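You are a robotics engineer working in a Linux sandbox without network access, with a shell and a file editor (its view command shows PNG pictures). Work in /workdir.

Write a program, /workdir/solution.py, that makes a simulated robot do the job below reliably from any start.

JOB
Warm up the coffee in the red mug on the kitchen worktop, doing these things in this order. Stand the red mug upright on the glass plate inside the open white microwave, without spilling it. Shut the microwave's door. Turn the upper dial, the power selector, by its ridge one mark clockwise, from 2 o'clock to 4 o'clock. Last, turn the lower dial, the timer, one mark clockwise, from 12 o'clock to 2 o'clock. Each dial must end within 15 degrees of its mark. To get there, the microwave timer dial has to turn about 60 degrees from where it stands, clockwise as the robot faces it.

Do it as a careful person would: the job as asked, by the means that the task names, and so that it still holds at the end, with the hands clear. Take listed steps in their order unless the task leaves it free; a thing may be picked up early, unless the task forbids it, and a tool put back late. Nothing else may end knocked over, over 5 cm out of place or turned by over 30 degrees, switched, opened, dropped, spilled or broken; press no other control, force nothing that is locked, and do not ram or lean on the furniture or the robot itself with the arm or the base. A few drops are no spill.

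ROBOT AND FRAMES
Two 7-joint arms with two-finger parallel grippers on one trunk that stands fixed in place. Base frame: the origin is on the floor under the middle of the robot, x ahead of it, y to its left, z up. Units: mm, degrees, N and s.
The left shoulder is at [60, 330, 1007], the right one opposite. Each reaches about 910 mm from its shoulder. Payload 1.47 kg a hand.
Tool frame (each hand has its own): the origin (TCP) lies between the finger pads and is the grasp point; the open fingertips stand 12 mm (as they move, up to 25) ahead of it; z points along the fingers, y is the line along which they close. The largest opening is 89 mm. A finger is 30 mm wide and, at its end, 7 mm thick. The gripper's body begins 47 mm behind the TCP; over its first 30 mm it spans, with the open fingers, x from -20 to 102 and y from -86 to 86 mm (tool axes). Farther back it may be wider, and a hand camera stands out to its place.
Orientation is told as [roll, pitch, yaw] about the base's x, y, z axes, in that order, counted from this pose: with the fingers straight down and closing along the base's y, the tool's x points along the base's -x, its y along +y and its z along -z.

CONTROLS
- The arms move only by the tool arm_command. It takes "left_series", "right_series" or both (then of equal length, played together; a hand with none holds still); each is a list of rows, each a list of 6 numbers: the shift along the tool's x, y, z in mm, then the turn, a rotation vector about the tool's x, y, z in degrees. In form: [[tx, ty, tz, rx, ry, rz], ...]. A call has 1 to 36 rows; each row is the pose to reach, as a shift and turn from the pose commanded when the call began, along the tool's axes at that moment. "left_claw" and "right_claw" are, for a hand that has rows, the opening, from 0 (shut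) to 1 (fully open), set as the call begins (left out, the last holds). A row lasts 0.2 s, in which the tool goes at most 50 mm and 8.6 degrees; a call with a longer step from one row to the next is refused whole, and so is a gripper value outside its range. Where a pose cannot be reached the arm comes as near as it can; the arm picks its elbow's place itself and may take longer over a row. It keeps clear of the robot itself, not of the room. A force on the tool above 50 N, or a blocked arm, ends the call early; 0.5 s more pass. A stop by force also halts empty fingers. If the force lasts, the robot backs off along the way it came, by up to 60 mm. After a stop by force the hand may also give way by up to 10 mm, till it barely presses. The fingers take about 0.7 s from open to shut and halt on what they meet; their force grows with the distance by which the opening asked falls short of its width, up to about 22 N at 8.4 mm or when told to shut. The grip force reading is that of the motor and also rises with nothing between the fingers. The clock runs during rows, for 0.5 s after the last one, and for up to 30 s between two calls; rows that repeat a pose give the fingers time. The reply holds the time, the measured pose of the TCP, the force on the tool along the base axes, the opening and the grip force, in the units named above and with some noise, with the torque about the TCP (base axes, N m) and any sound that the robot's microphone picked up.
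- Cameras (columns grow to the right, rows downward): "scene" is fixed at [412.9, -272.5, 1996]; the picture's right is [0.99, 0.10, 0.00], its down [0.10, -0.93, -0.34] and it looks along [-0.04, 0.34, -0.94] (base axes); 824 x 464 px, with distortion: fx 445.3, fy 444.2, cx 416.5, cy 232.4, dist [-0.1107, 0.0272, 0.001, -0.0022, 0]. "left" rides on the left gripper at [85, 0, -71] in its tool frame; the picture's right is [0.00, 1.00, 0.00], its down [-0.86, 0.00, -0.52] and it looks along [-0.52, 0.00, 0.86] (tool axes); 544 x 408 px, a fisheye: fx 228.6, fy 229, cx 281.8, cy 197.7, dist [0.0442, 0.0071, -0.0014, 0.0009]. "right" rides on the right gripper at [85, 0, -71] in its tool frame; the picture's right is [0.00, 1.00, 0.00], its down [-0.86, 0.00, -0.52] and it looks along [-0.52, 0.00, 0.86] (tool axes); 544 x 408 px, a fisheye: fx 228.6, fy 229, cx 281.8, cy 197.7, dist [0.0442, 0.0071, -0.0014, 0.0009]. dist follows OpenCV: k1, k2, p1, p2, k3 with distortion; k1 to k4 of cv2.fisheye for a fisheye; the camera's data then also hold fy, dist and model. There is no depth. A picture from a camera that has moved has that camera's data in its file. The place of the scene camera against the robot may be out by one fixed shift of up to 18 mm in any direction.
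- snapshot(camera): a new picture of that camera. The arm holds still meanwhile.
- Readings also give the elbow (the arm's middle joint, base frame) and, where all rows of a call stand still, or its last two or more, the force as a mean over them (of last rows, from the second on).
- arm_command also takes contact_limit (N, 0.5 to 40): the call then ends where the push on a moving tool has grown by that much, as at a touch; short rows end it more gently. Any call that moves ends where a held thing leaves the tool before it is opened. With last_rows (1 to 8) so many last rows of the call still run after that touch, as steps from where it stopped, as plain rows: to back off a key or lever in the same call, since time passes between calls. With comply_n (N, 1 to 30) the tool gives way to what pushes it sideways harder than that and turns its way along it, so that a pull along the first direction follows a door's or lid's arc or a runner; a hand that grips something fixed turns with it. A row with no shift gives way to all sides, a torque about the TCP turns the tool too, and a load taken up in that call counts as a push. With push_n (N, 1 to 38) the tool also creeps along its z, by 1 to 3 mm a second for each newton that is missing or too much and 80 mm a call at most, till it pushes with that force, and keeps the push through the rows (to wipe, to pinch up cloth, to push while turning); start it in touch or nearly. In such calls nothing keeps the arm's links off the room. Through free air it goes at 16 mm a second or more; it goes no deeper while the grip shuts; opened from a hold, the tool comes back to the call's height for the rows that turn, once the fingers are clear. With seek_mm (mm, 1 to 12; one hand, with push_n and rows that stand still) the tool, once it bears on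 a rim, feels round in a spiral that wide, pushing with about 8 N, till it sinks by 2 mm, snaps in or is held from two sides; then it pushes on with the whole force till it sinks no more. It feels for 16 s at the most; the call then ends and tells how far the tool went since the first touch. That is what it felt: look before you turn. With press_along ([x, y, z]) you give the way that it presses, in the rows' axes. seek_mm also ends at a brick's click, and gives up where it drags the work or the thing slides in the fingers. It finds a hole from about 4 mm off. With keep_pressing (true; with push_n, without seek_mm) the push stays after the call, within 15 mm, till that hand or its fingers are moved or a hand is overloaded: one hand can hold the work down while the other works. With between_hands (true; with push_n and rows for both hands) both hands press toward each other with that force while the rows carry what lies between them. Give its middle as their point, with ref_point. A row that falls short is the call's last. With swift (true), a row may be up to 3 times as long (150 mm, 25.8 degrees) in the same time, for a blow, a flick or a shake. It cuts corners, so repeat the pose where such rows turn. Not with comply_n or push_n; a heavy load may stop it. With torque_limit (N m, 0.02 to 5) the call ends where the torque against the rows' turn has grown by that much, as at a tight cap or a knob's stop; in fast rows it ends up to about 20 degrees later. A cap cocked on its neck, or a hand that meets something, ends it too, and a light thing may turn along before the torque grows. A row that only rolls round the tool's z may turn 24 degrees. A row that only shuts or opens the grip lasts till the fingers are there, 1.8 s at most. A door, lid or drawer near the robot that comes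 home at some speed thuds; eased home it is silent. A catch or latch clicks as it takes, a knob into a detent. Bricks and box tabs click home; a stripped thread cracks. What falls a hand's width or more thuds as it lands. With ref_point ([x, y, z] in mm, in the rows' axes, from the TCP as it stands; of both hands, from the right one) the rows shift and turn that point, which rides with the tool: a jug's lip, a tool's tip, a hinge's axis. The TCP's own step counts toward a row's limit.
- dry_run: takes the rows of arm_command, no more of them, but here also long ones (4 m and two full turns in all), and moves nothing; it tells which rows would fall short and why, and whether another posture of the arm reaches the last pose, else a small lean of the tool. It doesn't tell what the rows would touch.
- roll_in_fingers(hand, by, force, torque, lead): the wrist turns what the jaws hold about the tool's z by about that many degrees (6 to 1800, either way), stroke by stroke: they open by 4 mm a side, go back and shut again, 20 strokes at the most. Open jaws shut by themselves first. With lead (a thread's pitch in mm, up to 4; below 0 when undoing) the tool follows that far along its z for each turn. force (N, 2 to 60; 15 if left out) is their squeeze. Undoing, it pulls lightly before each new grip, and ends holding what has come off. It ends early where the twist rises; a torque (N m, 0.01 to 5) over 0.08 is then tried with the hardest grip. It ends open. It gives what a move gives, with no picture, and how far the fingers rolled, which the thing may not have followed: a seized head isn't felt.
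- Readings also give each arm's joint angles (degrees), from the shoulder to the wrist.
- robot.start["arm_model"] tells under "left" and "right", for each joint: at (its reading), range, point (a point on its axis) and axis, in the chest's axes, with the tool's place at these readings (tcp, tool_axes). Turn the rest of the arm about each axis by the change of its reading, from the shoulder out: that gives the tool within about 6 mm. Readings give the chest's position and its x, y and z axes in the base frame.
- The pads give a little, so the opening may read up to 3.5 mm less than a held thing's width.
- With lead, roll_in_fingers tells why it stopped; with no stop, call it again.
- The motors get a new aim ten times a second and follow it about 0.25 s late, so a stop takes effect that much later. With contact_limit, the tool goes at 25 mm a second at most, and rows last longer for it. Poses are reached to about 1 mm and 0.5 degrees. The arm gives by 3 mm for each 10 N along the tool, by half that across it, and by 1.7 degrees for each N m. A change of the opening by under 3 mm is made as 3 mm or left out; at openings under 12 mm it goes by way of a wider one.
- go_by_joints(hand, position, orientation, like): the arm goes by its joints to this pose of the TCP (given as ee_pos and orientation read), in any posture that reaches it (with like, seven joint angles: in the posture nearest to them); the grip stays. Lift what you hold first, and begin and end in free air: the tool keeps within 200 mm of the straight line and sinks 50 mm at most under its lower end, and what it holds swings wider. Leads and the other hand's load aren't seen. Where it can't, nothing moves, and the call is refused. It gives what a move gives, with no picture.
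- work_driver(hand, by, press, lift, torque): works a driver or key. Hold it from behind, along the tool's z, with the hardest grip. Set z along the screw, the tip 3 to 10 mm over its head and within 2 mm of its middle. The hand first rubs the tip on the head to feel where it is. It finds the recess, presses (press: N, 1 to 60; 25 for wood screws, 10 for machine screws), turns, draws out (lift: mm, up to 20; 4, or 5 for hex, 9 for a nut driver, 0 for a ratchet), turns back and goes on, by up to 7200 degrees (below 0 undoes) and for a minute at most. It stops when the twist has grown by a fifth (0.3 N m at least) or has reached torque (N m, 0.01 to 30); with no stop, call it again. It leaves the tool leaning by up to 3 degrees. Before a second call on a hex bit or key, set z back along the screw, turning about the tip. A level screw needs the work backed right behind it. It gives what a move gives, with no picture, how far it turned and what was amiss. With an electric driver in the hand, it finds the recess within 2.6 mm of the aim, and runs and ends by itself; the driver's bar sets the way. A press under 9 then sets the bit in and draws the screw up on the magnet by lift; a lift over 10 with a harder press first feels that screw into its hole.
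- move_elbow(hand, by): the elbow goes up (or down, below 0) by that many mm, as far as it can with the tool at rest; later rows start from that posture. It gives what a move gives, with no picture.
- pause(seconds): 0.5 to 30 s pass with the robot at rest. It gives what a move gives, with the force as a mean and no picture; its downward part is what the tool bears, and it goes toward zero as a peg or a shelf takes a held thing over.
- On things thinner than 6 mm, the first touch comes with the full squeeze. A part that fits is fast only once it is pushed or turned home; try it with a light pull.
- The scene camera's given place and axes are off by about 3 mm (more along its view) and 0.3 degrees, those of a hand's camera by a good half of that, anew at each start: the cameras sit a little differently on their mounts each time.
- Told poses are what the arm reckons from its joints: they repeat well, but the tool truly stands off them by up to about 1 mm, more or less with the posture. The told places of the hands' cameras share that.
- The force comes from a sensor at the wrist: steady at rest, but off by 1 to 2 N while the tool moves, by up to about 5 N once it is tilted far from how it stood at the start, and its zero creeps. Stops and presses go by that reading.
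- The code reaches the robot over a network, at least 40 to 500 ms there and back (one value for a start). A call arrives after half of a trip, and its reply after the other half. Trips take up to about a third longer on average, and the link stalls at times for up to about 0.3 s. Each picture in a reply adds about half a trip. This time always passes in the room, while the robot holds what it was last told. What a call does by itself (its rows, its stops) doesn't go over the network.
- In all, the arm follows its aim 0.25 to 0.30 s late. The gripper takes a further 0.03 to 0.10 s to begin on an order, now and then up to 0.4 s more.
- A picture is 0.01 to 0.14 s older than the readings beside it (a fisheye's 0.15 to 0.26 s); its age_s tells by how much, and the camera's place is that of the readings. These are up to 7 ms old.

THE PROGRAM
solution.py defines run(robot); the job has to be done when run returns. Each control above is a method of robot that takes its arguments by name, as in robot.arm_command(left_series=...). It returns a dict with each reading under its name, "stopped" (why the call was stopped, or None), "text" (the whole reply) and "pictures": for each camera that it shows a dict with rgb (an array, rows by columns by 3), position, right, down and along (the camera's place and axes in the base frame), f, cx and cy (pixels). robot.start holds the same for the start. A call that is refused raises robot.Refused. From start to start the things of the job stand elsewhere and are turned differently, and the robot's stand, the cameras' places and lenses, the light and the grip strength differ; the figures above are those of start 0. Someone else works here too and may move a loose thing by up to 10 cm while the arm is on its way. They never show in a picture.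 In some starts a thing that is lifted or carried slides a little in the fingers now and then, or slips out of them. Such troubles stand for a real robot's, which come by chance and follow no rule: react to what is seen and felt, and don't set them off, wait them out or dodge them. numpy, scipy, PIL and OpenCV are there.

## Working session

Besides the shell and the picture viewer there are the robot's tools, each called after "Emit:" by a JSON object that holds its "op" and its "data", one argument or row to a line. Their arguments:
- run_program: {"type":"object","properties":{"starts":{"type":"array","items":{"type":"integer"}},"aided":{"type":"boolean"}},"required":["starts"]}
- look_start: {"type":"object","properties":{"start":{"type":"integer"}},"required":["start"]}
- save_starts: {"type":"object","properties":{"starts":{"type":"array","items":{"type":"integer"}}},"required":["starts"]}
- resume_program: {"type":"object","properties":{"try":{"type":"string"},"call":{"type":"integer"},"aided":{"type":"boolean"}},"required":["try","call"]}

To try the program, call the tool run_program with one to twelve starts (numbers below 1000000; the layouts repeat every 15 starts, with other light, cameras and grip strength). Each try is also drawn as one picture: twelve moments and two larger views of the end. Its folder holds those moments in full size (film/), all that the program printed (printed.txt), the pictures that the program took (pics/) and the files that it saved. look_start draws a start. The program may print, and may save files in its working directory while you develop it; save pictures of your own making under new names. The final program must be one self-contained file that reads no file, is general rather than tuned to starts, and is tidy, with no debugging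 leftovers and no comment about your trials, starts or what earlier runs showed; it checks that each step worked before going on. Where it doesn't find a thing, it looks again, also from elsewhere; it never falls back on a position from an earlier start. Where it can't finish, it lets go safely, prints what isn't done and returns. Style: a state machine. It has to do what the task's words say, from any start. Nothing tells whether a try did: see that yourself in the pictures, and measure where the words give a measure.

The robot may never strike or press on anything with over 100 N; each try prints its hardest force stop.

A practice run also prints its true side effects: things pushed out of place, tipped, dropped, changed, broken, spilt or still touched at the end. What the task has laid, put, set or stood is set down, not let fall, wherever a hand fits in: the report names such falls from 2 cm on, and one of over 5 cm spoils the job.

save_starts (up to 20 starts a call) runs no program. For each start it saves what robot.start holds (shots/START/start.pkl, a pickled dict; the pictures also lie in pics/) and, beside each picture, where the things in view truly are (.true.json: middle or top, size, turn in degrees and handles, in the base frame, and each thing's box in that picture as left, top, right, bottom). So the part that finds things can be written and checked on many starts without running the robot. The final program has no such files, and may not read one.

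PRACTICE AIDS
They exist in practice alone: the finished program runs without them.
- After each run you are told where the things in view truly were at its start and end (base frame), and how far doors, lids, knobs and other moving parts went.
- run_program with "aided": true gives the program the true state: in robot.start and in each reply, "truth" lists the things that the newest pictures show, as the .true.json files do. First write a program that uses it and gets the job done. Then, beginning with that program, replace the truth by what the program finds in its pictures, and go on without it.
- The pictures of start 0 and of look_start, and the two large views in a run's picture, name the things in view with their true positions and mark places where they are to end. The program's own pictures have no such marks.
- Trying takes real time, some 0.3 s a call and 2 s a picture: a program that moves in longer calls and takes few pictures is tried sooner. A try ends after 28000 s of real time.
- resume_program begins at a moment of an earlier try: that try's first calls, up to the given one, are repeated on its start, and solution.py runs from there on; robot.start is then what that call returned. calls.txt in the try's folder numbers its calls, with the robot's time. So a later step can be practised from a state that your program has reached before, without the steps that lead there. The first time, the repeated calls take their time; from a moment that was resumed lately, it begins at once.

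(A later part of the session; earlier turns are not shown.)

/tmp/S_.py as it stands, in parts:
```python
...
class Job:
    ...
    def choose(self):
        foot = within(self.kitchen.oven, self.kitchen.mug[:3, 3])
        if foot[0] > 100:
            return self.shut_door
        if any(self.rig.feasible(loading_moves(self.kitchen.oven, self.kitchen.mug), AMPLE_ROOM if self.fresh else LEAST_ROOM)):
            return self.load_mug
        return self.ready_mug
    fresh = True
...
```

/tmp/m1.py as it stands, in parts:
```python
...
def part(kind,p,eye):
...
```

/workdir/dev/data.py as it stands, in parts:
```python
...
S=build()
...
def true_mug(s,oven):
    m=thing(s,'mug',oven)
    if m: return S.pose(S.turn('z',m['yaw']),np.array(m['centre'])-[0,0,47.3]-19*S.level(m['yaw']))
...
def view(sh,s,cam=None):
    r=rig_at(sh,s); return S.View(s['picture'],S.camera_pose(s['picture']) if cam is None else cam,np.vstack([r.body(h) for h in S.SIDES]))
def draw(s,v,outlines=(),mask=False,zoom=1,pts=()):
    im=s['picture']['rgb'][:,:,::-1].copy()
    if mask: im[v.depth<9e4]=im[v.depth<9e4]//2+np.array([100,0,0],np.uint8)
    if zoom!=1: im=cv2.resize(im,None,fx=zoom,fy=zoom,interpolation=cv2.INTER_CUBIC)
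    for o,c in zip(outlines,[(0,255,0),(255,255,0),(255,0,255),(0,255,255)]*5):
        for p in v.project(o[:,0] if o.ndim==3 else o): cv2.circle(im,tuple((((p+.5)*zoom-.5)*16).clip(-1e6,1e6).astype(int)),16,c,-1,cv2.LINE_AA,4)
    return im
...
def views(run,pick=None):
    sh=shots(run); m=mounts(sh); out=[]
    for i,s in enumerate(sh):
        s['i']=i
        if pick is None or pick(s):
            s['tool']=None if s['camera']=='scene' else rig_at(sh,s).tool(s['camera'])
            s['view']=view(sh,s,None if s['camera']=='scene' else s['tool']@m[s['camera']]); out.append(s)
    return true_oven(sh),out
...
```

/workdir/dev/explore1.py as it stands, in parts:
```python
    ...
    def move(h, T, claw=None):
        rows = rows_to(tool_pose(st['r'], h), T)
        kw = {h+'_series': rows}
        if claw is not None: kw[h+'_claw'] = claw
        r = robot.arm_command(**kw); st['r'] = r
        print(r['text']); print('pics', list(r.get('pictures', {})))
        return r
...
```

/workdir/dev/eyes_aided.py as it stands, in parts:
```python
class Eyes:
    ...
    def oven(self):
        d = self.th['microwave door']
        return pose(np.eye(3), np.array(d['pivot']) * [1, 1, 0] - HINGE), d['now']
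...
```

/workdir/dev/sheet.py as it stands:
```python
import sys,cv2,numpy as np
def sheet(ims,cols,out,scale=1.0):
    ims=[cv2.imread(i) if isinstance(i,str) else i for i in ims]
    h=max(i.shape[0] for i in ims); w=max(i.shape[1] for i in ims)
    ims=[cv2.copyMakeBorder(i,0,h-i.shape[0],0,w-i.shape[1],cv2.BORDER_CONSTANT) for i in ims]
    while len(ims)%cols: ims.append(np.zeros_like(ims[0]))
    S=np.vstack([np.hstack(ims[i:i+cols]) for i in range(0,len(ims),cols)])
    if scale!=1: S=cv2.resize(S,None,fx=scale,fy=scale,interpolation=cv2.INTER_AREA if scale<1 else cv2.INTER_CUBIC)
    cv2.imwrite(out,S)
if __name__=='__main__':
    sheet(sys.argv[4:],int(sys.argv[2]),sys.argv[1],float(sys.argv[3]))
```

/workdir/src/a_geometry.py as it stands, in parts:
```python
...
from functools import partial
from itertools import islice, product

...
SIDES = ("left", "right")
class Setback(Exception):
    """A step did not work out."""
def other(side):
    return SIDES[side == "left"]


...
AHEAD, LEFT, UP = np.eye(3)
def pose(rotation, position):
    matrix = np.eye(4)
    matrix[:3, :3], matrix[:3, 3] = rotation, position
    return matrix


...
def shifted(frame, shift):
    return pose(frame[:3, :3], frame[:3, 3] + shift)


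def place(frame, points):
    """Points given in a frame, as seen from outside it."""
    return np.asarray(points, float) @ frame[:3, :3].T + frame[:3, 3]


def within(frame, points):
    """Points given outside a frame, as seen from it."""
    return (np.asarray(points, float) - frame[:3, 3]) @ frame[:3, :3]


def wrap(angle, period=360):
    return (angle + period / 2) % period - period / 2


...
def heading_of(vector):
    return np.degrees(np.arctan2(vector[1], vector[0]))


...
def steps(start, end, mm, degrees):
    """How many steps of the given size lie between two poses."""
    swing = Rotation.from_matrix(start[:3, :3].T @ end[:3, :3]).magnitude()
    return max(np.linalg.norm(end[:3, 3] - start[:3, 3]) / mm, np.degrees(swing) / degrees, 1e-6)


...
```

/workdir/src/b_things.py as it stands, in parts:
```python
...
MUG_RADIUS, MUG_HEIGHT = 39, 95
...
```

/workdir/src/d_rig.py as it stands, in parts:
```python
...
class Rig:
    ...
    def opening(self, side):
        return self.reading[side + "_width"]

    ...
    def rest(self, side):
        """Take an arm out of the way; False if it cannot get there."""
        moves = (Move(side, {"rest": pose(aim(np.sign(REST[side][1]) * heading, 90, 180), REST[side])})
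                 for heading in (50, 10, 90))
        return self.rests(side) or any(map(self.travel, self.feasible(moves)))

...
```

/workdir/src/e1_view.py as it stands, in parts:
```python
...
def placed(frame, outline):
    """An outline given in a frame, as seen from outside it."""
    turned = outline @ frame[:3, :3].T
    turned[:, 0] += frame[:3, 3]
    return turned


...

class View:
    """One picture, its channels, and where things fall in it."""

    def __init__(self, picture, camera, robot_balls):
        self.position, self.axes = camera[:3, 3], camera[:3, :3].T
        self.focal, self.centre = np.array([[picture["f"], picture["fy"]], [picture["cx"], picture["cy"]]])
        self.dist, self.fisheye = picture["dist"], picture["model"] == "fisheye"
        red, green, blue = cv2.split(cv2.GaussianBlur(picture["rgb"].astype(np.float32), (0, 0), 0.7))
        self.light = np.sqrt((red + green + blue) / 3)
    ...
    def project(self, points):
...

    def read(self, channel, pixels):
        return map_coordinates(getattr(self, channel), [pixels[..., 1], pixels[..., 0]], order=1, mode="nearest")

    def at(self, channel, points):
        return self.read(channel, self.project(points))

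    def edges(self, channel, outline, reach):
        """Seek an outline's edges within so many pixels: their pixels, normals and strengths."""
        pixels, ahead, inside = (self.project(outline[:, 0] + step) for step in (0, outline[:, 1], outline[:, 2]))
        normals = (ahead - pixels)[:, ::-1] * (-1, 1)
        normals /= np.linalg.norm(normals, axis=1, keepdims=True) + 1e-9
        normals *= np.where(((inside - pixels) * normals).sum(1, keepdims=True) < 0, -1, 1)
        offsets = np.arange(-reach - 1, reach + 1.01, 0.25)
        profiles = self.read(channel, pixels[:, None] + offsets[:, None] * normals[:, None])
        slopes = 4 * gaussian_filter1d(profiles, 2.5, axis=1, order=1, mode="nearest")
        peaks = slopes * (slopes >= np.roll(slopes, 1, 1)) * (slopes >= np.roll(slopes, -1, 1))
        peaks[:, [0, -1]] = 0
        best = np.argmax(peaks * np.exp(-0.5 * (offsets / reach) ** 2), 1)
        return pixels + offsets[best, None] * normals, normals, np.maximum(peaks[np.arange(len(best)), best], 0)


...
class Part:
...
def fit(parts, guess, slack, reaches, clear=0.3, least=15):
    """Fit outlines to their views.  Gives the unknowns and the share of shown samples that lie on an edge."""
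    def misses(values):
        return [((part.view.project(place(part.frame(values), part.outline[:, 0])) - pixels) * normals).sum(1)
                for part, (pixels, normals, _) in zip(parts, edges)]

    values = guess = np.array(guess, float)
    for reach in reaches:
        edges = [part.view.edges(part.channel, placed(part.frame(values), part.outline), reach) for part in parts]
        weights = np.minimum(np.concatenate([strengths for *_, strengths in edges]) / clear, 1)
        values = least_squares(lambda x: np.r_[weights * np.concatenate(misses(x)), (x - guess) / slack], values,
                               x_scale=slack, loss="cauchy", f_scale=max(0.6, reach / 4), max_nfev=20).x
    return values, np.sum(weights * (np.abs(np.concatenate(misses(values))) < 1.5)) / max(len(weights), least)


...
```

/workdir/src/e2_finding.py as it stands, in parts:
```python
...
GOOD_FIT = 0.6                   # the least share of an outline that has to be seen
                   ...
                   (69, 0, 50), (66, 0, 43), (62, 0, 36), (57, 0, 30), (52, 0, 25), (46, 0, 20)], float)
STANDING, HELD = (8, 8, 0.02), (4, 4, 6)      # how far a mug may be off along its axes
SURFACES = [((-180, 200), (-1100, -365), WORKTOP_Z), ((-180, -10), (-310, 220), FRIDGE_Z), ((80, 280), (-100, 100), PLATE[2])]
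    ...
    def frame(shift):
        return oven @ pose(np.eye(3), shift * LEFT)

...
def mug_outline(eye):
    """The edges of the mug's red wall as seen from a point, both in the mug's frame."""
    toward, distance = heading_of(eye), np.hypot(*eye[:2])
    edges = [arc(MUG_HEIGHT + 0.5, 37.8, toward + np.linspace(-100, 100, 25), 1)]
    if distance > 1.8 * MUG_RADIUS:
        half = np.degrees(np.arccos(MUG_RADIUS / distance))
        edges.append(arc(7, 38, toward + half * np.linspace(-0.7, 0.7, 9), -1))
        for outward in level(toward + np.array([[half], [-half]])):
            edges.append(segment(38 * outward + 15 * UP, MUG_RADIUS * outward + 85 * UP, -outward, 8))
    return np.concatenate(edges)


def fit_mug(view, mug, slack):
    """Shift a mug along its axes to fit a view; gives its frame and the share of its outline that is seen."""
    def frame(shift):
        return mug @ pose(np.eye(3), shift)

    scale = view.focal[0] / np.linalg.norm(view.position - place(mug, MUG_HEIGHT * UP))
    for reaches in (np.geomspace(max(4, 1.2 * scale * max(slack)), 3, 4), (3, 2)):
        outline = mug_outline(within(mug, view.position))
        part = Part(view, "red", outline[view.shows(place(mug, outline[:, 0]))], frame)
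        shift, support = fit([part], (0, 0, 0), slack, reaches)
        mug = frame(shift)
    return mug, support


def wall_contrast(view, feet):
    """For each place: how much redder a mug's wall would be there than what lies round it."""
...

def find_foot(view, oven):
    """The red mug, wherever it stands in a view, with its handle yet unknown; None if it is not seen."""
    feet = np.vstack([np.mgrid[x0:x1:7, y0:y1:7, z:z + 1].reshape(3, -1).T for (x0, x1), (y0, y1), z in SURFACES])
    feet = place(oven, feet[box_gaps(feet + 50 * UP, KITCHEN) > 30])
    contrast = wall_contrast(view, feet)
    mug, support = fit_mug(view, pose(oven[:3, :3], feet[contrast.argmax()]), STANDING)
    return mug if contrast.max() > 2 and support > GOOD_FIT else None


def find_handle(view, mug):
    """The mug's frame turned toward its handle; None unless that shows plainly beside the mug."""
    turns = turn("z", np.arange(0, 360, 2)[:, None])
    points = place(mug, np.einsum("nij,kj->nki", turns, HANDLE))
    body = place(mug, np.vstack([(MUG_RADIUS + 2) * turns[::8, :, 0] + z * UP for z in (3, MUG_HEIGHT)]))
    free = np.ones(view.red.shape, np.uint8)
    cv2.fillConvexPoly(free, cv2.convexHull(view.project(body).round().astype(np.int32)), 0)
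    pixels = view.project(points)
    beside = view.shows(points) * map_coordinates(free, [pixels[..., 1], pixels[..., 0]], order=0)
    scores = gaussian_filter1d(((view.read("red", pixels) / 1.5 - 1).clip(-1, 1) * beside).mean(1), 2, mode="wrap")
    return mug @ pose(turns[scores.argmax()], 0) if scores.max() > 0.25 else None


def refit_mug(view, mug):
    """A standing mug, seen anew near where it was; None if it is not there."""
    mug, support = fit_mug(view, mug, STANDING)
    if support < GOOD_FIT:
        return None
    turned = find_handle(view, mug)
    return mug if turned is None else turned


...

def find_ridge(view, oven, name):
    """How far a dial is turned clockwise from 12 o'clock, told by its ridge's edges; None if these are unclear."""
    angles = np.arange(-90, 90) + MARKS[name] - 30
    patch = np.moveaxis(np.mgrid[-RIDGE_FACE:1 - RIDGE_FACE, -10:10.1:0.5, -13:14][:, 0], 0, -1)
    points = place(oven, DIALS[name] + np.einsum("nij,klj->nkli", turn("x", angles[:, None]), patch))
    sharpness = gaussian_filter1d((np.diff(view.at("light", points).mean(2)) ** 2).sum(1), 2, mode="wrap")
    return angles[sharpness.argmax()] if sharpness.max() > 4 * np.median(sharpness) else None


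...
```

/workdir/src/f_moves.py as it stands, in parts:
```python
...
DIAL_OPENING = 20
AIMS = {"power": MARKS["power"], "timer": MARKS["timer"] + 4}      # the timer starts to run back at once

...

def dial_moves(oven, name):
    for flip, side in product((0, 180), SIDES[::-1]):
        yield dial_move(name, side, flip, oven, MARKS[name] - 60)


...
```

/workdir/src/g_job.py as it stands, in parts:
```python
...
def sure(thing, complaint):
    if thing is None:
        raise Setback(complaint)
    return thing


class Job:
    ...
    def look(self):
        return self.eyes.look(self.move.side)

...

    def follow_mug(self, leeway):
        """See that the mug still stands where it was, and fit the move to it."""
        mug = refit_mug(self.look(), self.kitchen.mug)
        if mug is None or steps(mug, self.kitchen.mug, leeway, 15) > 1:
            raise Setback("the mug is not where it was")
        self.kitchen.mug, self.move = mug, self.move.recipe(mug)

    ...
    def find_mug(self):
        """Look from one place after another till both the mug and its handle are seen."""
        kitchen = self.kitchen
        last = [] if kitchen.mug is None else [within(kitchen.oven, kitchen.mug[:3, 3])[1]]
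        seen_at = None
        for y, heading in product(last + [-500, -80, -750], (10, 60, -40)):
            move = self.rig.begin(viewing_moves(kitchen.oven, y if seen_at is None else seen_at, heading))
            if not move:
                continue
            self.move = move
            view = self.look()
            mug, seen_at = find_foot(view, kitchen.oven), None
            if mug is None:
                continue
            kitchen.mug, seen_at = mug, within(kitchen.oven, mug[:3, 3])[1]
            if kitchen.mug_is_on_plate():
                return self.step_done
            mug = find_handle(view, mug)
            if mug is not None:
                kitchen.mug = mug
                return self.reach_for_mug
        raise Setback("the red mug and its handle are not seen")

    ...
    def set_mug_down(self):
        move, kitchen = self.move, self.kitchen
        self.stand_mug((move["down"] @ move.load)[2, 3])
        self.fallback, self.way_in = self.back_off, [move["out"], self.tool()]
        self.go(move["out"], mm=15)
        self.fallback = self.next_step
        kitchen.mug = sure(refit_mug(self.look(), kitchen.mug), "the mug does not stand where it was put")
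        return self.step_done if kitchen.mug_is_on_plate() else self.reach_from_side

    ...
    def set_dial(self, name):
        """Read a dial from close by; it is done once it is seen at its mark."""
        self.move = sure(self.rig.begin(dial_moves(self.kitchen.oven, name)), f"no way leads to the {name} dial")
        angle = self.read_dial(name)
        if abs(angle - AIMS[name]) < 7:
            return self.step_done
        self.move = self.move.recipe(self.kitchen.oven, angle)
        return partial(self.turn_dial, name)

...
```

```bash
cd /workdir/runs; head -60 008_start15/notes.txt | cut -c1-150; echo; tail -22 008_start24/notes.txt; tail -16 008_start24/log.txt | cut -c1-120
```

```text
0 == find_microwave ()
2   mount_error -> [-1.24 -1.59 -3.56] 0.98
4   mount_error -> [ 1.54  0.94 -1.35] 0.83
4   find_oven -> [655.4, 225.5, 0.0]/-0.1
4   find_door -> 90.42
4 == find_mug ()
6   begin -> right room 207  0.9s
8   fit_mug -> [601.4, -229.1, 910.0]/-0.1 0.79
8   find_foot -> [601.4, -229.1, 910.0]/-0.1
8   find_handle -> None
9   begin -> right room 207  0.5s
11   fit_mug -> [603.6, -230.3, 910.0]/-0.1 0.64
11   find_foot -> [603.6, -230.3, 910.0]/-0.1
11   find_handle -> [603.6, -230.3, 910.0]/167.9
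11 == reach_for_mug ()
11   begin -> None 0.0s
13   begin -> right room 30 readying_move ['right', 180, 0] 1.1s
13 == take_mug ()
15   fit_mug -> [602.8, -227.2, 910.0]/167.9 0.92
15   find_handle -> [602.8, -227.2, 910.0]/167.9
18   fit_mug -> [603.2, -227.3, 910.0]/167.9 0.9
18   find_handle -> [603.2, -227.3, 910.0]/167.9
21   fit_mug -> [603.6, -227.3, 910.0]/167.9 0.81
21   find_handle -> [603.6, -227.3, 910.0]/167.9
22 == carry_mug ()
25   fit_mug -> [603.1, -227.3, 932.4]/167.4 0.87
25   fit_mug -> [603.1, -227.3, 932.4]/167.4 0.87
25   fit_mug -> [604.1, -227.5, 921.9]/167.4 0.38
25   fit_mug -> [605.0, -227.7, 897.1]/167.4 0.45
25   refit_held_mug -> [603.1, -227.3, 932.4]/167.4
29   fit_mug -> [528.6, -208.6, 932.0]/9.9 0.72
29   fit_mug -> [528.6, -208.6, 932.0]/9.9 0.7
29   fit_mug -> [527.1, -208.6, 919.6]/9.9 0.42
29   fit_mug -> [526.2, -208.6, 895.8]/9.9 0.41
29   refit_held_mug -> [528.6, -208.6, 932.0]/9.9
30 == set_mug_down ()
32   fit_mug -> [534.6, -199.0, 932.0]/9.6 0.69
32   fit_mug -> [534.2, -199.0, 931.6]/9.6 0.72
32   fit_mug -> [532.6, -198.9, 914.6]/9.6 0.4
32   fit_mug -> [532.0, -199.2, 895.5]/9.6 0.44
32   refit_held_mug -> [534.2, -199.0, 931.6]/9.6
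36   fit_mug -> [535.1, -199.1, 910.7]/9.6 0.8
36   fit_mug -> [535.1, -199.1, 910.7]/9.6 0.78
36   fit_mug -> [533.3, -199.5, 897.3]/9.6 0.47
36   fit_mug -> [532.4, -199.5, 873.6]/9.6 0.4
36   refit_held_mug -> [535.1, -199.1, 910.7]/9.6
40   fit_mug -> [536.0, -199.3, 910.0]/9.6 0.74
40   find_handle -> [536.0, -199.3, 910.0]/9.6
40 == reach_from_side ()
45   begin -> left room 43 loading_move ['left', 10, 10, 165] 2.4s
45 == take_mug ()
47   fit_mug -> [533.9, -198.3, 910.0]/9.6 0.96
47   find_handle -> None
50   fit_mug -> [534.9, -198.8, 910.0]/9.6 0.86
50   find_handle -> None
53   fit_mug -> [534.1, -199.3, 910.0]/9.6 0.36
53 == back_off ()
55 == find_mug ()
59   begin -> right room 207  3.2s
61   fit_mug -> [533.0, -200.3, 910.0]/-0.1 0.81

67   fit_mug -> [719.3, -23.5, 903.7]/-7.8 0.96
67   refit_held_mug -> [719.3, -23.5, 903.7]/-7.8
71   fit_mug -> [718.5, -23.6, 902.0]/-7.8 0.89
71   find_handle -> None
71 == shut_door ()
80   begin -> left room 93  2.8s
85   find_door -> 0.22
85 == set_dial ('power',)
94   begin -> right room 85 dial_move ['power', 'right', 180] 9.0s
96   refit_panel -> [554.3, -23.4, 0.0]/0.1
96   find_ridge -> 59
96 == turn_dial ('power',)
105   refit_panel -> [554.3, -23.1, 0.0]/0.1
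105   find_ridge -> 120
105 == set_dial ('timer',)
114   begin -> left room 64 dial_move ['timer', 'left', 0] 7.7s
116   refit_panel -> [554.3, -23.2, 0.0]/0.1
116   find_ridge -> 0
116 == turn_dial ('timer',)
125   refit_panel -> [554.3, -23.0, 0.0]/0.1
125   find_ridge -> 62
125 == clear_hands ()
115 set_dial t=333.1 pause None {'seconds': 0.5} p=[468.7, -242.5, 926.9] F=[-0.4, 0.0, -0.1] M=[0.05, -0.02, 0.05] w=20
116 set_dial snapshot left #25
117 turn_dial t=334.5 arm_c left {'left_series': 2} p=[485.7, -244.4, 945.9] F=[-0.6, 0.1, -0.1] M=[0.05, 0.0, 0.03] w=2
118 turn_dial t=337.9 arm_c left {'left_series': 19, 'contact_limit': 3} p=[506.1, -245.0, 947.3] F=[-1.0, 0.0, 0.0] M=[
119 turn_dial t=338.8 arm_c left {'left_series': 1} p=[504.2, -243.4, 947.3] F=[-0.4, 0.1, 0.0] M=[0.05, 0.0, 0.04] w=20
120 turn_dial t=340.7 arm_c left {'left_series': 5, 'left_claw': 0.0} p=[504.3, -244.0, 947.5] F=[0.1, -2.5, 0.2] M=[0.1
121 turn_dial t=345.4 arm_c left {'left_series': 20} p=[504.3, -244.1, 947.4] F=[-0.3, -0.7, 2.7] M=[0.04, 0.01, 0.05] w
122 turn_dial t=347.3 arm_c left {'left_series': 5, 'left_claw': 0.2247191011235955} p=[504.0, -243.9, 946.6] F=[-0.6, 0
123 turn_dial t=351.2 arm_c left {'left_series': 16} p=[468.3, -244.9, 927.2] F=[-0.5, 0.0, -0.1] M=[0.05, -0.01, 0.06] 
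124 turn_dial t=352.4 pause None {'seconds': 0.5} p=[468.4, -244.9, 927.2] F=[-0.4, 0.0, -0.2] M=[0.05, -0.03, 0.05] w=2
125 turn_dial snapshot left #26
126 clear_hands t=355.9 arm_c left {'left_series': 5, 'left_claw': 1.0} p=[468.4, -244.9, 927.2] F=[-0.6, 0.0, -0.1] M=[
127 clear_hands t=360.0 arm_c left {'left_series': 17} p=[441.7, -87.9, 1249.7] F=[-1.0, -0.3, -0.2] M=[0.01, 0.03, -0.0
128 clear_hands t=364.1 arm_c left {'left_series': 17} p=[408.0, 222.8, 1372.3] F=[-0.6, -0.3, 0.3] M=[-0.06, -0.01, -0.
129 clear_hands t=368.0 arm_c left {'left_series': 16} p=[330.9, 430.0, 1339.5] F=[-0.4, -0.2, -0.2] M=[0.03, -0.07, -0.
130 clear_hands t=371.3 arm_c left {'left_series': 13} p=[250.0, 560.9, 1270.1] F=[-0.4, -0.2, -0.4] M=[0.03, -0.07, 0.0
```

```bash
cd /workdir/runs; sed -n 60,100p 008_start15/notes.txt | cut -c1-90 | grep -v find_foot | paste - - | head -20; grep -n snapshot 008_start15/log.txt | sed -n 12,22p | tr '\n' ';'; cat > /tmp/v4.py <<'E'
import sys; sys.path.insert(0,'/workdir/dev')
from data import *
run=sys.argv[1]; ids=list(map(int,sys.argv[2:]))
o,V=views(run,lambda s:s['i'] in ids)
ims=[]
for s in V:
    m=true_mug(s,o); v=s['view']
    O=[] if m is None else [S.placed(m,S.mug_outline(S.within(m,v.position))),S.place(m,S.HANDLE)]
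    ims.append(draw(s,v,O,mask=False))
red=[cv2.cvtColor(np.clip(s['view'].red*40+40,0,255).astype(np.uint8),cv2.COLOR_GRAY2BGR) for s in V]
sheet(ims+red,len(ims),'/workdir/pics/o1.png',min(1,1800/544/len(ims)))
E
export OMP_NUM_THREADS=1; python3 /tmp/v4.py 008_start15 17 18 19 20
```

```text
61   fit_mug -> [533.0, -200.3, 910.0]/-0.1 0.81	61   find_handle -> None
64   begin -> right room 207  1.2s	66   fit_mug -> [534.8, -202.0, 910.0]/-0.1 0.67
66   find_handle -> None	68   begin -> right room 192  0.9s
70   fit_mug -> [534.0, -197.2, 910.0]/-0.1 0.76	70   find_handle -> None
71   begin -> right room 207  0.5s	73   fit_mug -> [533.3, -199.7, 910.0]/-0.1 0.81
73   find_handle -> None	76   begin -> right room 207  1.2s
78   fit_mug -> [534.6, -202.2, 910.0]/-0.1 0.67	78   find_handle -> None
80   begin -> right room 192  0.9s	82   fit_mug -> [534.3, -196.7, 910.0]/-0.1 0.72
82   find_handle -> None	83   begin -> right room 207  0.5s
85   fit_mug -> [533.4, -200.2, 910.0]/-0.1 0.74	85   find_handle -> None
88   begin -> right room 207  1.2s	90   fit_mug -> [534.9, -202.3, 910.0]/-0.1 0.7
90   find_handle -> None	92   begin -> right room 192  0.9s
94   fit_mug -> [534.3, -196.8, 910.0]/-0.1 0.73	94   find_handle -> None
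95   begin -> right room 207  0.5s	97   fit_mug -> [533.4, -200.4, 910.0]/-0.1 0.68
97   find_handle -> None	100   begin -> right room 207  1.2s
102   fit_mug -> [535.3, -202.3, 910.0]/-0.1 0.65	
40:40 set_mug_down snapshot right #14;47:47 take_mug snapshot left #15;50:50 take_mug snapshot left #16;53:53 take_mug snapshot left #17;61:61 find_mug snapshot right #18;66:66 find_mug snapshot right #19;70:70 find_mug snapshot right #20;73:73 find_mug snapshot right #21;78:78 find_mug snapshot right #22;82:82 find_mug snapshot right #23;85:85 find_mug snapshot right #24;
```

View /workdir/pics/o1.png

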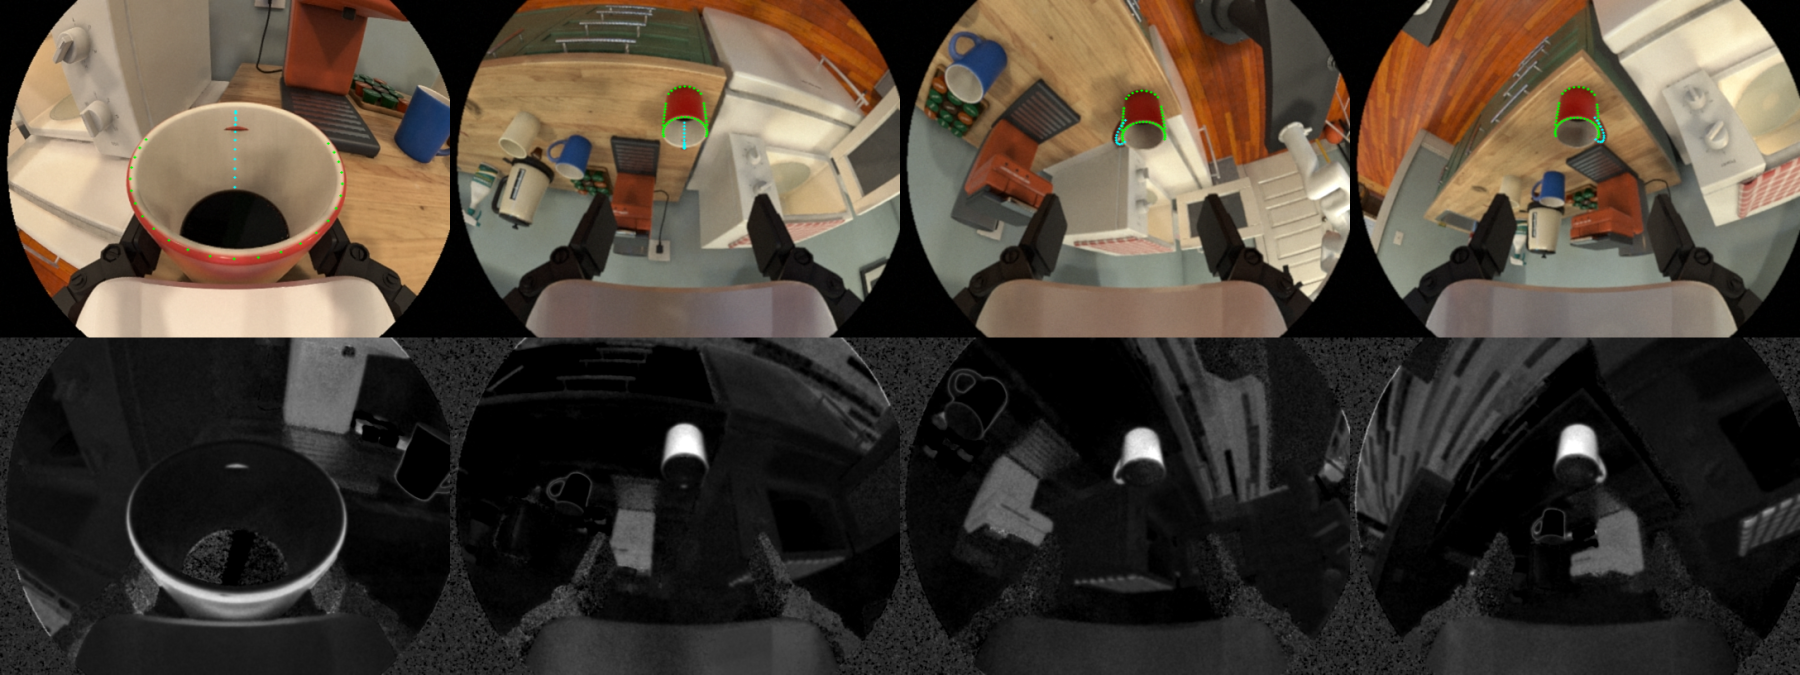

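```bash
cd /workdir/src; cat > ../dev/ed.py <<'E'
import os
os.chdir('/workdir/src')
def edit(p,*pairs):
    s=open(p).read()
    for a,b in pairs:
        assert s.count(a)==1,(p,a,s.count(a))
        s=s.replace(a,b)
    open(p,'w').write(s)
def between(p,a,b):
    s=open(p).read(); i=s.index(a); return s[i:s.index(b,i) if b else None]
E
cat > /tmp/t6.py <<'E'
import sys; sys.path.insert(0,'/workdir/dev')
from data import *
import inspect
src=inspect.getsource(S.find_handle).replace('return mug @ pose(turns[scores.argmax()], 0) if scores.max() > 0.25 else None','return scores')
exec(src,S.__dict__)
R=[]
for run in list(range(15))+['008_start15','008_start24']:
    o,V=views(run,lambda s:s['camera']!='scene' and s['i']<24 and s['tag'] in('start','find_microwave','find_mug','ready_mug','load_mug','take_mug','set_mug_down'))
    for s in V:
        m=true_mug(s,o); v=s['view']
        if m is None or s['reading'][s['camera']+'_width']<85: continue
        f,q=S.fit_mug(v,m,(8,8,.5)); e=S.within(m,f[:3,3])
        if q<.6 and S.wall_contrast(v,m[None,:3,3])[0]<2: continue
        sc=S.find_handle(v,f); eye=S.within(m,v.position); h=S.wrap(np.arange(0,360,2))
        R.append((np.linalg.norm(eye),abs(S.heading_of(eye)),sc[abs(h)<10].max(),sc[abs(h)>20].max(),q,*e))
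R=np.array(R); np.set_printoptions(precision=2,suppress=True,linewidth=200)
for lo,hi in((0,170),(170,300),(300,700)):
    A=R[(R[:,0]>lo)&(R[:,0]<=hi)]; print('dist',lo,len(A),'q',np.sort(A[:,4])[:5],'err',A[:,5:].mean(0),A[:,5:].std(0),abs(A[:,5:]).max(0),'false',np.sort(A[:,3])[-4:])
    print('  ',' '.join(f'{a:.0f}:{t:.2f}' for _,a,t,*_ in A[np.argsort(A[:,1])] if a<150))
E
export OMP_NUM_THREADS=1 OPENBLAS_NUM_THREADS=1; python3 /tmp/t6.py
```

```text
dist 0 48 q [0.73 0.77 0.77 0.78 0.82] err [0.66 0.1  1.39] [1.04 0.76 0.76] [2.77 2.17 3.81] false [0. 0. 0. 0.]
   0:0.51 0:0.54 0:0.46 0:0.49 0:0.57 1:0.61 1:0.58 1:0.51 1:0.46 1:0.50 1:0.55 1:0.51 139:0.00 139:0.00 148:0.00
dist 170 71 q [0.78 0.79 0.8  0.81 0.81] err [ 1.48  0.19 -0.33] [1.2  0.69 1.78] [3.8  2.58 6.04] false [0.09 0.11 0.13 0.16]
   0:0.62 0:0.56 0:0.57 0:0.62 0:0.67 0:0.63 0:0.64 0:0.47 0:0.54 1:0.63 1:0.62 1:0.64 1:0.65 1:0.61 1:0.59 1:0.61 1:0.62 1:0.65 1:0.62 1:0.59 2:0.63 2:0.50 140:0.00 140:0.09 141:-0.00 148:0.00 148:-0.01
dist 300 69 q [0.65 0.67 0.67 0.68 0.69] err [ 1.82 -0.18 -3.32] [4.14 4.21 5.42] [13.53 15.43 18.19] false [0.   0.01 0.01 0.01]
   1:0.00 4:0.02 11:0.00 11:0.00 16:0.00 17:0.00 21:-0.00 21:-0.00 23:-0.00 24:-0.00 26:0.03 29:0.16 35:0.53 38:0.19 38:0.25 38:0.23 39:0.00 40:0.00 40:0.08 44:0.63 46:0.06 47:0.33 50:0.00 54:0.00 58:0.48 60:0.09 60:0.05 64:0.58 64:0.16 64:0.76 69:0.00 70:0.64 73:0.73 78:0.46 82:0.09 94:0.85 100:0.40 125:0.11 125:0.12 128:0.16 128:0.19 135:0.21 141:-0.00 141:-0.06 146:-0.11 146:0.00 149:-0.15
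```

```bash
cd /workdir/dev; python3 - <<'E'
from ed import *
edit('e1_view.py',(between('e1_view.py','    values = guess = np.array','    return values, np.sum'),'''    def residuals(values, scale):
        errors = weights * np.concatenate(misses(values)) / scale
        return np.r_[scale * np.sign(errors) * np.sqrt(np.log1p(errors ** 2)), (values - guess) / slack]

    values = guess = np.array(guess, float)
    for reach in reaches:
        edges = [part.view.edges(part.channel, placed(part.frame(values), part.outline), reach) for part in parts]
        weights = np.minimum(np.concatenate([strengths for *_, strengths in edges]) / clear, 1)
        values = least_squares(residuals, values, x_scale=slack, max_nfev=20, args=[max(0.6, reach / 4)]).x
'''))
E
export OMP_NUM_THREADS=1 OPENBLAS_NUM_THREADS=1; sed -i 's/(8,8,.5)/(8,8,float(sys.argv[1]))/; s/if q<.6 and S.wall_contrast(v,m\[None,:3,3\])\[0\]<2/if np.linalg.norm(S.within(m,v.position))>250 and S.wall_contrast(v,m[None,:3,3])[0]<2/' /tmp/t6.py; python3 /tmp/t6.py 0.4 > /tmp/o4 & python3 /tmp/t6.py 0.25 | grep dist; wait; cat /tmp/o4
```

```text
dist 0 48 q [0.39 0.4  0.48 0.48 0.48] err [0.67 0.22 0.58] [0.8  0.74 0.24] [2.31 2.25 0.89] false [0. 0. 0. 0.]
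dist 170 49 q [0.72 0.74 0.8  0.83 0.85] err [1.26 0.27 0.1 ] [0.91 0.61 0.27] [3.15 1.63 0.68] false [0.   0.   0.   0.05]
dist 300 61 q [0.65 0.66 0.66 0.68 0.69] err [ 1.54  0.85 -0.06] [2.39 2.14 0.1 ] [8.81 5.35 0.34] false [0.   0.   0.01 0.01]
dist 0 48 q [0.4  0.5  0.68 0.79 0.79] err [0.64 0.15 1.09] [0.93 0.78 0.51] [2.54 2.24 2.01] false [0. 0. 0. 0.]
   0:0.50 0:0.57 0:0.46 0:0.51 0:0.57 1:0.60 1:0.63 1:0.51 1:0.49 1:0.49 1:0.55 1:0.51 139:0.00 139:0.00 148:0.00
dist 170 49 q [0.78 0.81 0.82 0.85 0.86] err [1.2  0.28 0.17] [0.86 0.6  0.56] [3.17 1.63 1.35] false [0.   0.   0.   0.05]
   0:0.67 0:0.63 0:0.48 0:0.54 1:0.63 1:0.61 1:0.62 1:0.59 140:0.00 140:0.16 141:-0.00 148:0.00 148:0.08
dist 300 61 q [0.65 0.67 0.68 0.68 0.69] err [ 1.53  0.82 -0.16] [2.19 2.09 0.23] [7.89 5.45 0.81] false [0.   0.   0.01 0.01]
   4:0.01 11:0.00 11:0.00 16:0.00 21:-0.00 21:-0.00 23:-0.00 24:-0.00 26:0.03 29:0.16 35:0.54 38:0.19 38:0.25 38:0.23 40:0.00 40:0.05 44:0.63 46:0.06 47:0.33 54:0.00 58:0.64 60:0.21 60:0.18 64:0.76 64:0.36 64:0.81 73:0.84 78:0.46 82:0.09 94:0.85 100:0.40 125:0.11 125:0.12 128:0.16 128:0.18 135:0.21 141:-0.00 141:0.11 146:-0.01 149:0.09
```

```bash
cd /workdir/dev; python3 - <<'E'
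from ed import *
edit('e2_finding.py',('''    scores = gaussian_filter1d(((view.read("red", pixels) / 1.5 - 1).clip(-1, 1) * beside).mean(1), 2, mode="wrap")
    return mug @ pose(turns[scores.argmax()], 0) if scores.max() > 0.25 else None
''','''    width = int(26 * view.scale(place(mug, 70 * UP)))
    narrow = cv2.morphologyEx(view.red.clip(0), cv2.MORPH_TOPHAT, np.ones((width, width)))
    scores = gaussian_filter1d(((sample(narrow, pixels) / 1.2 - 1).clip(-1, 1) * beside).mean(1), 2, mode="wrap")
    return mug @ pose(turns[scores.argmax()], 0) if scores.max() > 0.25 else None
'''),
('map_coordinates(free, [pixels[..., 1], pixels[..., 0]], order=0)','sample(free, pixels)'),
('np.ones(view.red.shape, np.uint8)','np.ones_like(view.red)'),
('    scale = view.focal[0] / np.linalg.norm(view.position - place(mug, MUG_HEIGHT * UP))\n','    scale = view.scale(place(mug, MUG_HEIGHT * UP))\n'),
('37.8, toward','38.3, toward'),
('(8, 8, 0.02)','(8, 8, 1)'))
edit('e1_view.py',
('''    def read(self, channel, pixels):
        return map_coordinates(getattr(self, channel), [pixels[..., 1], pixels[..., 0]], order=1, mode="nearest")

    def at(self, channel, points):
        return self.read(channel, self.project(points))
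''','''    def scale(self, point):
        """Pixels to the millimetre at a point."""
        return self.focal[0] / np.linalg.norm(point - self.position)

    def at(self, channel, points):
        return sample(getattr(self, channel), self.project(points))
'''),
('self.read(channel, pixels[:, None]','sample(getattr(self, channel), pixels[:, None]'),
('class View:','''def sample(image, pixels):
    return map_coordinates(image, [pixels[..., 1], pixels[..., 0]], order=1, mode="nearest")


class View:'''))
E
export OMP_NUM_THREADS=1 OPENBLAS_NUM_THREADS=1; python3 /tmp/t6.py 1
```

```text
dist 0 48 q [0.81 0.84 0.85 0.85 0.86] err [0.97 0.09 0.95] [0.56 0.7  0.79] [2.15 1.87 3.24] false [0.   0.   0.   0.01]
   0:0.53 0:0.54 0:0.51 0:0.52 0:0.55 1:0.62 1:0.63 1:0.52 1:0.53 1:0.53 1:0.57 1:0.54 139:0.00 139:0.00 148:0.00
dist 170 49 q [0.78 0.83 0.86 0.86 0.88] err [ 1.63  0.29 -0.21] [0.96 0.67 1.4 ] [3.91 2.06 2.74] false [0.   0.   0.03 0.08]
   0:0.71 0:0.64 0:0.52 0:0.61 1:0.64 1:0.64 1:0.64 1:0.64 140:0.00 140:0.20 141:-0.00 148:0.00 148:0.12
dist 300 61 q [0.7  0.71 0.71 0.73 0.73] err [ 1.67  0.84 -0.84] [1.68 1.9  0.77] [6.24 6.09 2.17] false [0.   0.   0.01 0.02]
   4:-0.04 11:-0.00 11:0.00 16:-0.00 21:-0.00 21:-0.00 23:-0.00 24:-0.00 26:-0.01 29:-0.01 35:0.56 38:0.01 38:-0.01 38:-0.00 40:0.00 40:0.07 44:0.68 46:0.19 47:0.51 54:0.00 58:0.81 60:0.27 60:0.23 64:0.90 64:0.71 64:0.92 73:0.92 78:0.75 82:0.15 94:0.93 100:0.69 125:0.31 125:0.29 128:0.34 128:0.35 135:0.31 141:0.00 141:0.21 146:0.01 149:0.14
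```

```bash
cd /workdir/dev; python3 - <<'E'
from ed import *
edit('e2_finding.py',('scores.max() > 0.25','scores.max() > 0.2'),
('''    mug, support = fit_mug(view, pose(oven[:3, :3], feet[contrast.argmax()]), STANDING)
    return mug if contrast.max() > 2 and support > GOOD_FIT else None
''','''    return refit_foot(view, pose(oven[:3, :3], feet[contrast.argmax()])) if contrast.max() > 2 else None
'''),
('def find_foot(','''def refit_foot(view, mug):
    """A standing mug, seen anew near where it was; None if it is not there."""
    fitted, support = fit_mug(view, mug, (8, 8, 1))
    return shifted(fitted, (mug - fitted)[2, 3] * UP) if support > GOOD_FIT else None


def refit_held_mug(view, mug):
    """A mug in the fingers, which may have slid down; None if it is not there."""
    fits = (fit_mug(view, shifted(mug, -sag * UP), (4, 4, 6)) for sag in (0, 9, 18, 27))
    mug, support = max(fits, key=lambda result: result[1])
    return mug if support > 0.5 else None


def find_foot('''),
(between('e2_finding.py','def refit_mug','def find_ridge'),''),
('STANDING, HELD = (8, 8, 1), (4, 4, 6)      # how far a mug may be off along its axes\n',''))
edit('d_rig.py',('''REST[side])})
                 for''','''REST[side])},
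                      self.opening(side)) for'''))
edit('f_moves.py',('MARKS["timer"] + 4','MARKS["timer"] + 6'),
('''def dial_moves(oven, name):
    for flip, side in product((0, 180), SIDES[::-1]):''','''def dial_moves(oven, name, first_side):
    for side, flip in product((first_side, other(first_side)), (0, 180)):'''))
edit('g_job.py',
('''        mug = refit_mug(self.look(), self.kitchen.mug)
        if mug is None or steps(mug, self.kitchen.mug, leeway, 15) > 1:
''','''        mug = self.standing_mug()
        if steps(mug, self.kitchen.mug, leeway, 15) > 1:
'''),
('    def follow_mug','''    def standing_mug(self):
        """Where the mug stands now; its handle is taken to be as it was unless it is seen."""
        view = self.look()
        mug = sure(refit_foot(view, self.kitchen.mug), "the mug is not where it was")
        turned = find_handle(view, mug)
        return mug if turned is None else turned

    def follow_mug'''),
('raise Setback("the mug is not where it was")','raise Setback("the mug has moved")'),
('sure(refit_mug(self.look(), kitchen.mug), "the mug does not stand where it was put")','self.standing_mug()'),
('product(last + [-500, -80, -750], (10, 60, -40))','zip(cycle(last + [-500, -80, -750]), (10, 70, -50, 40, -20) * 3)'),
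('dial_moves(self.kitchen.oven, name)','dial_moves(self.kitchen.oven, name, self.move.side)'))
edit('a_geometry.py',('import islice','import cycle, islice'))
E
./build.sh log
```

```text
(no output)
```

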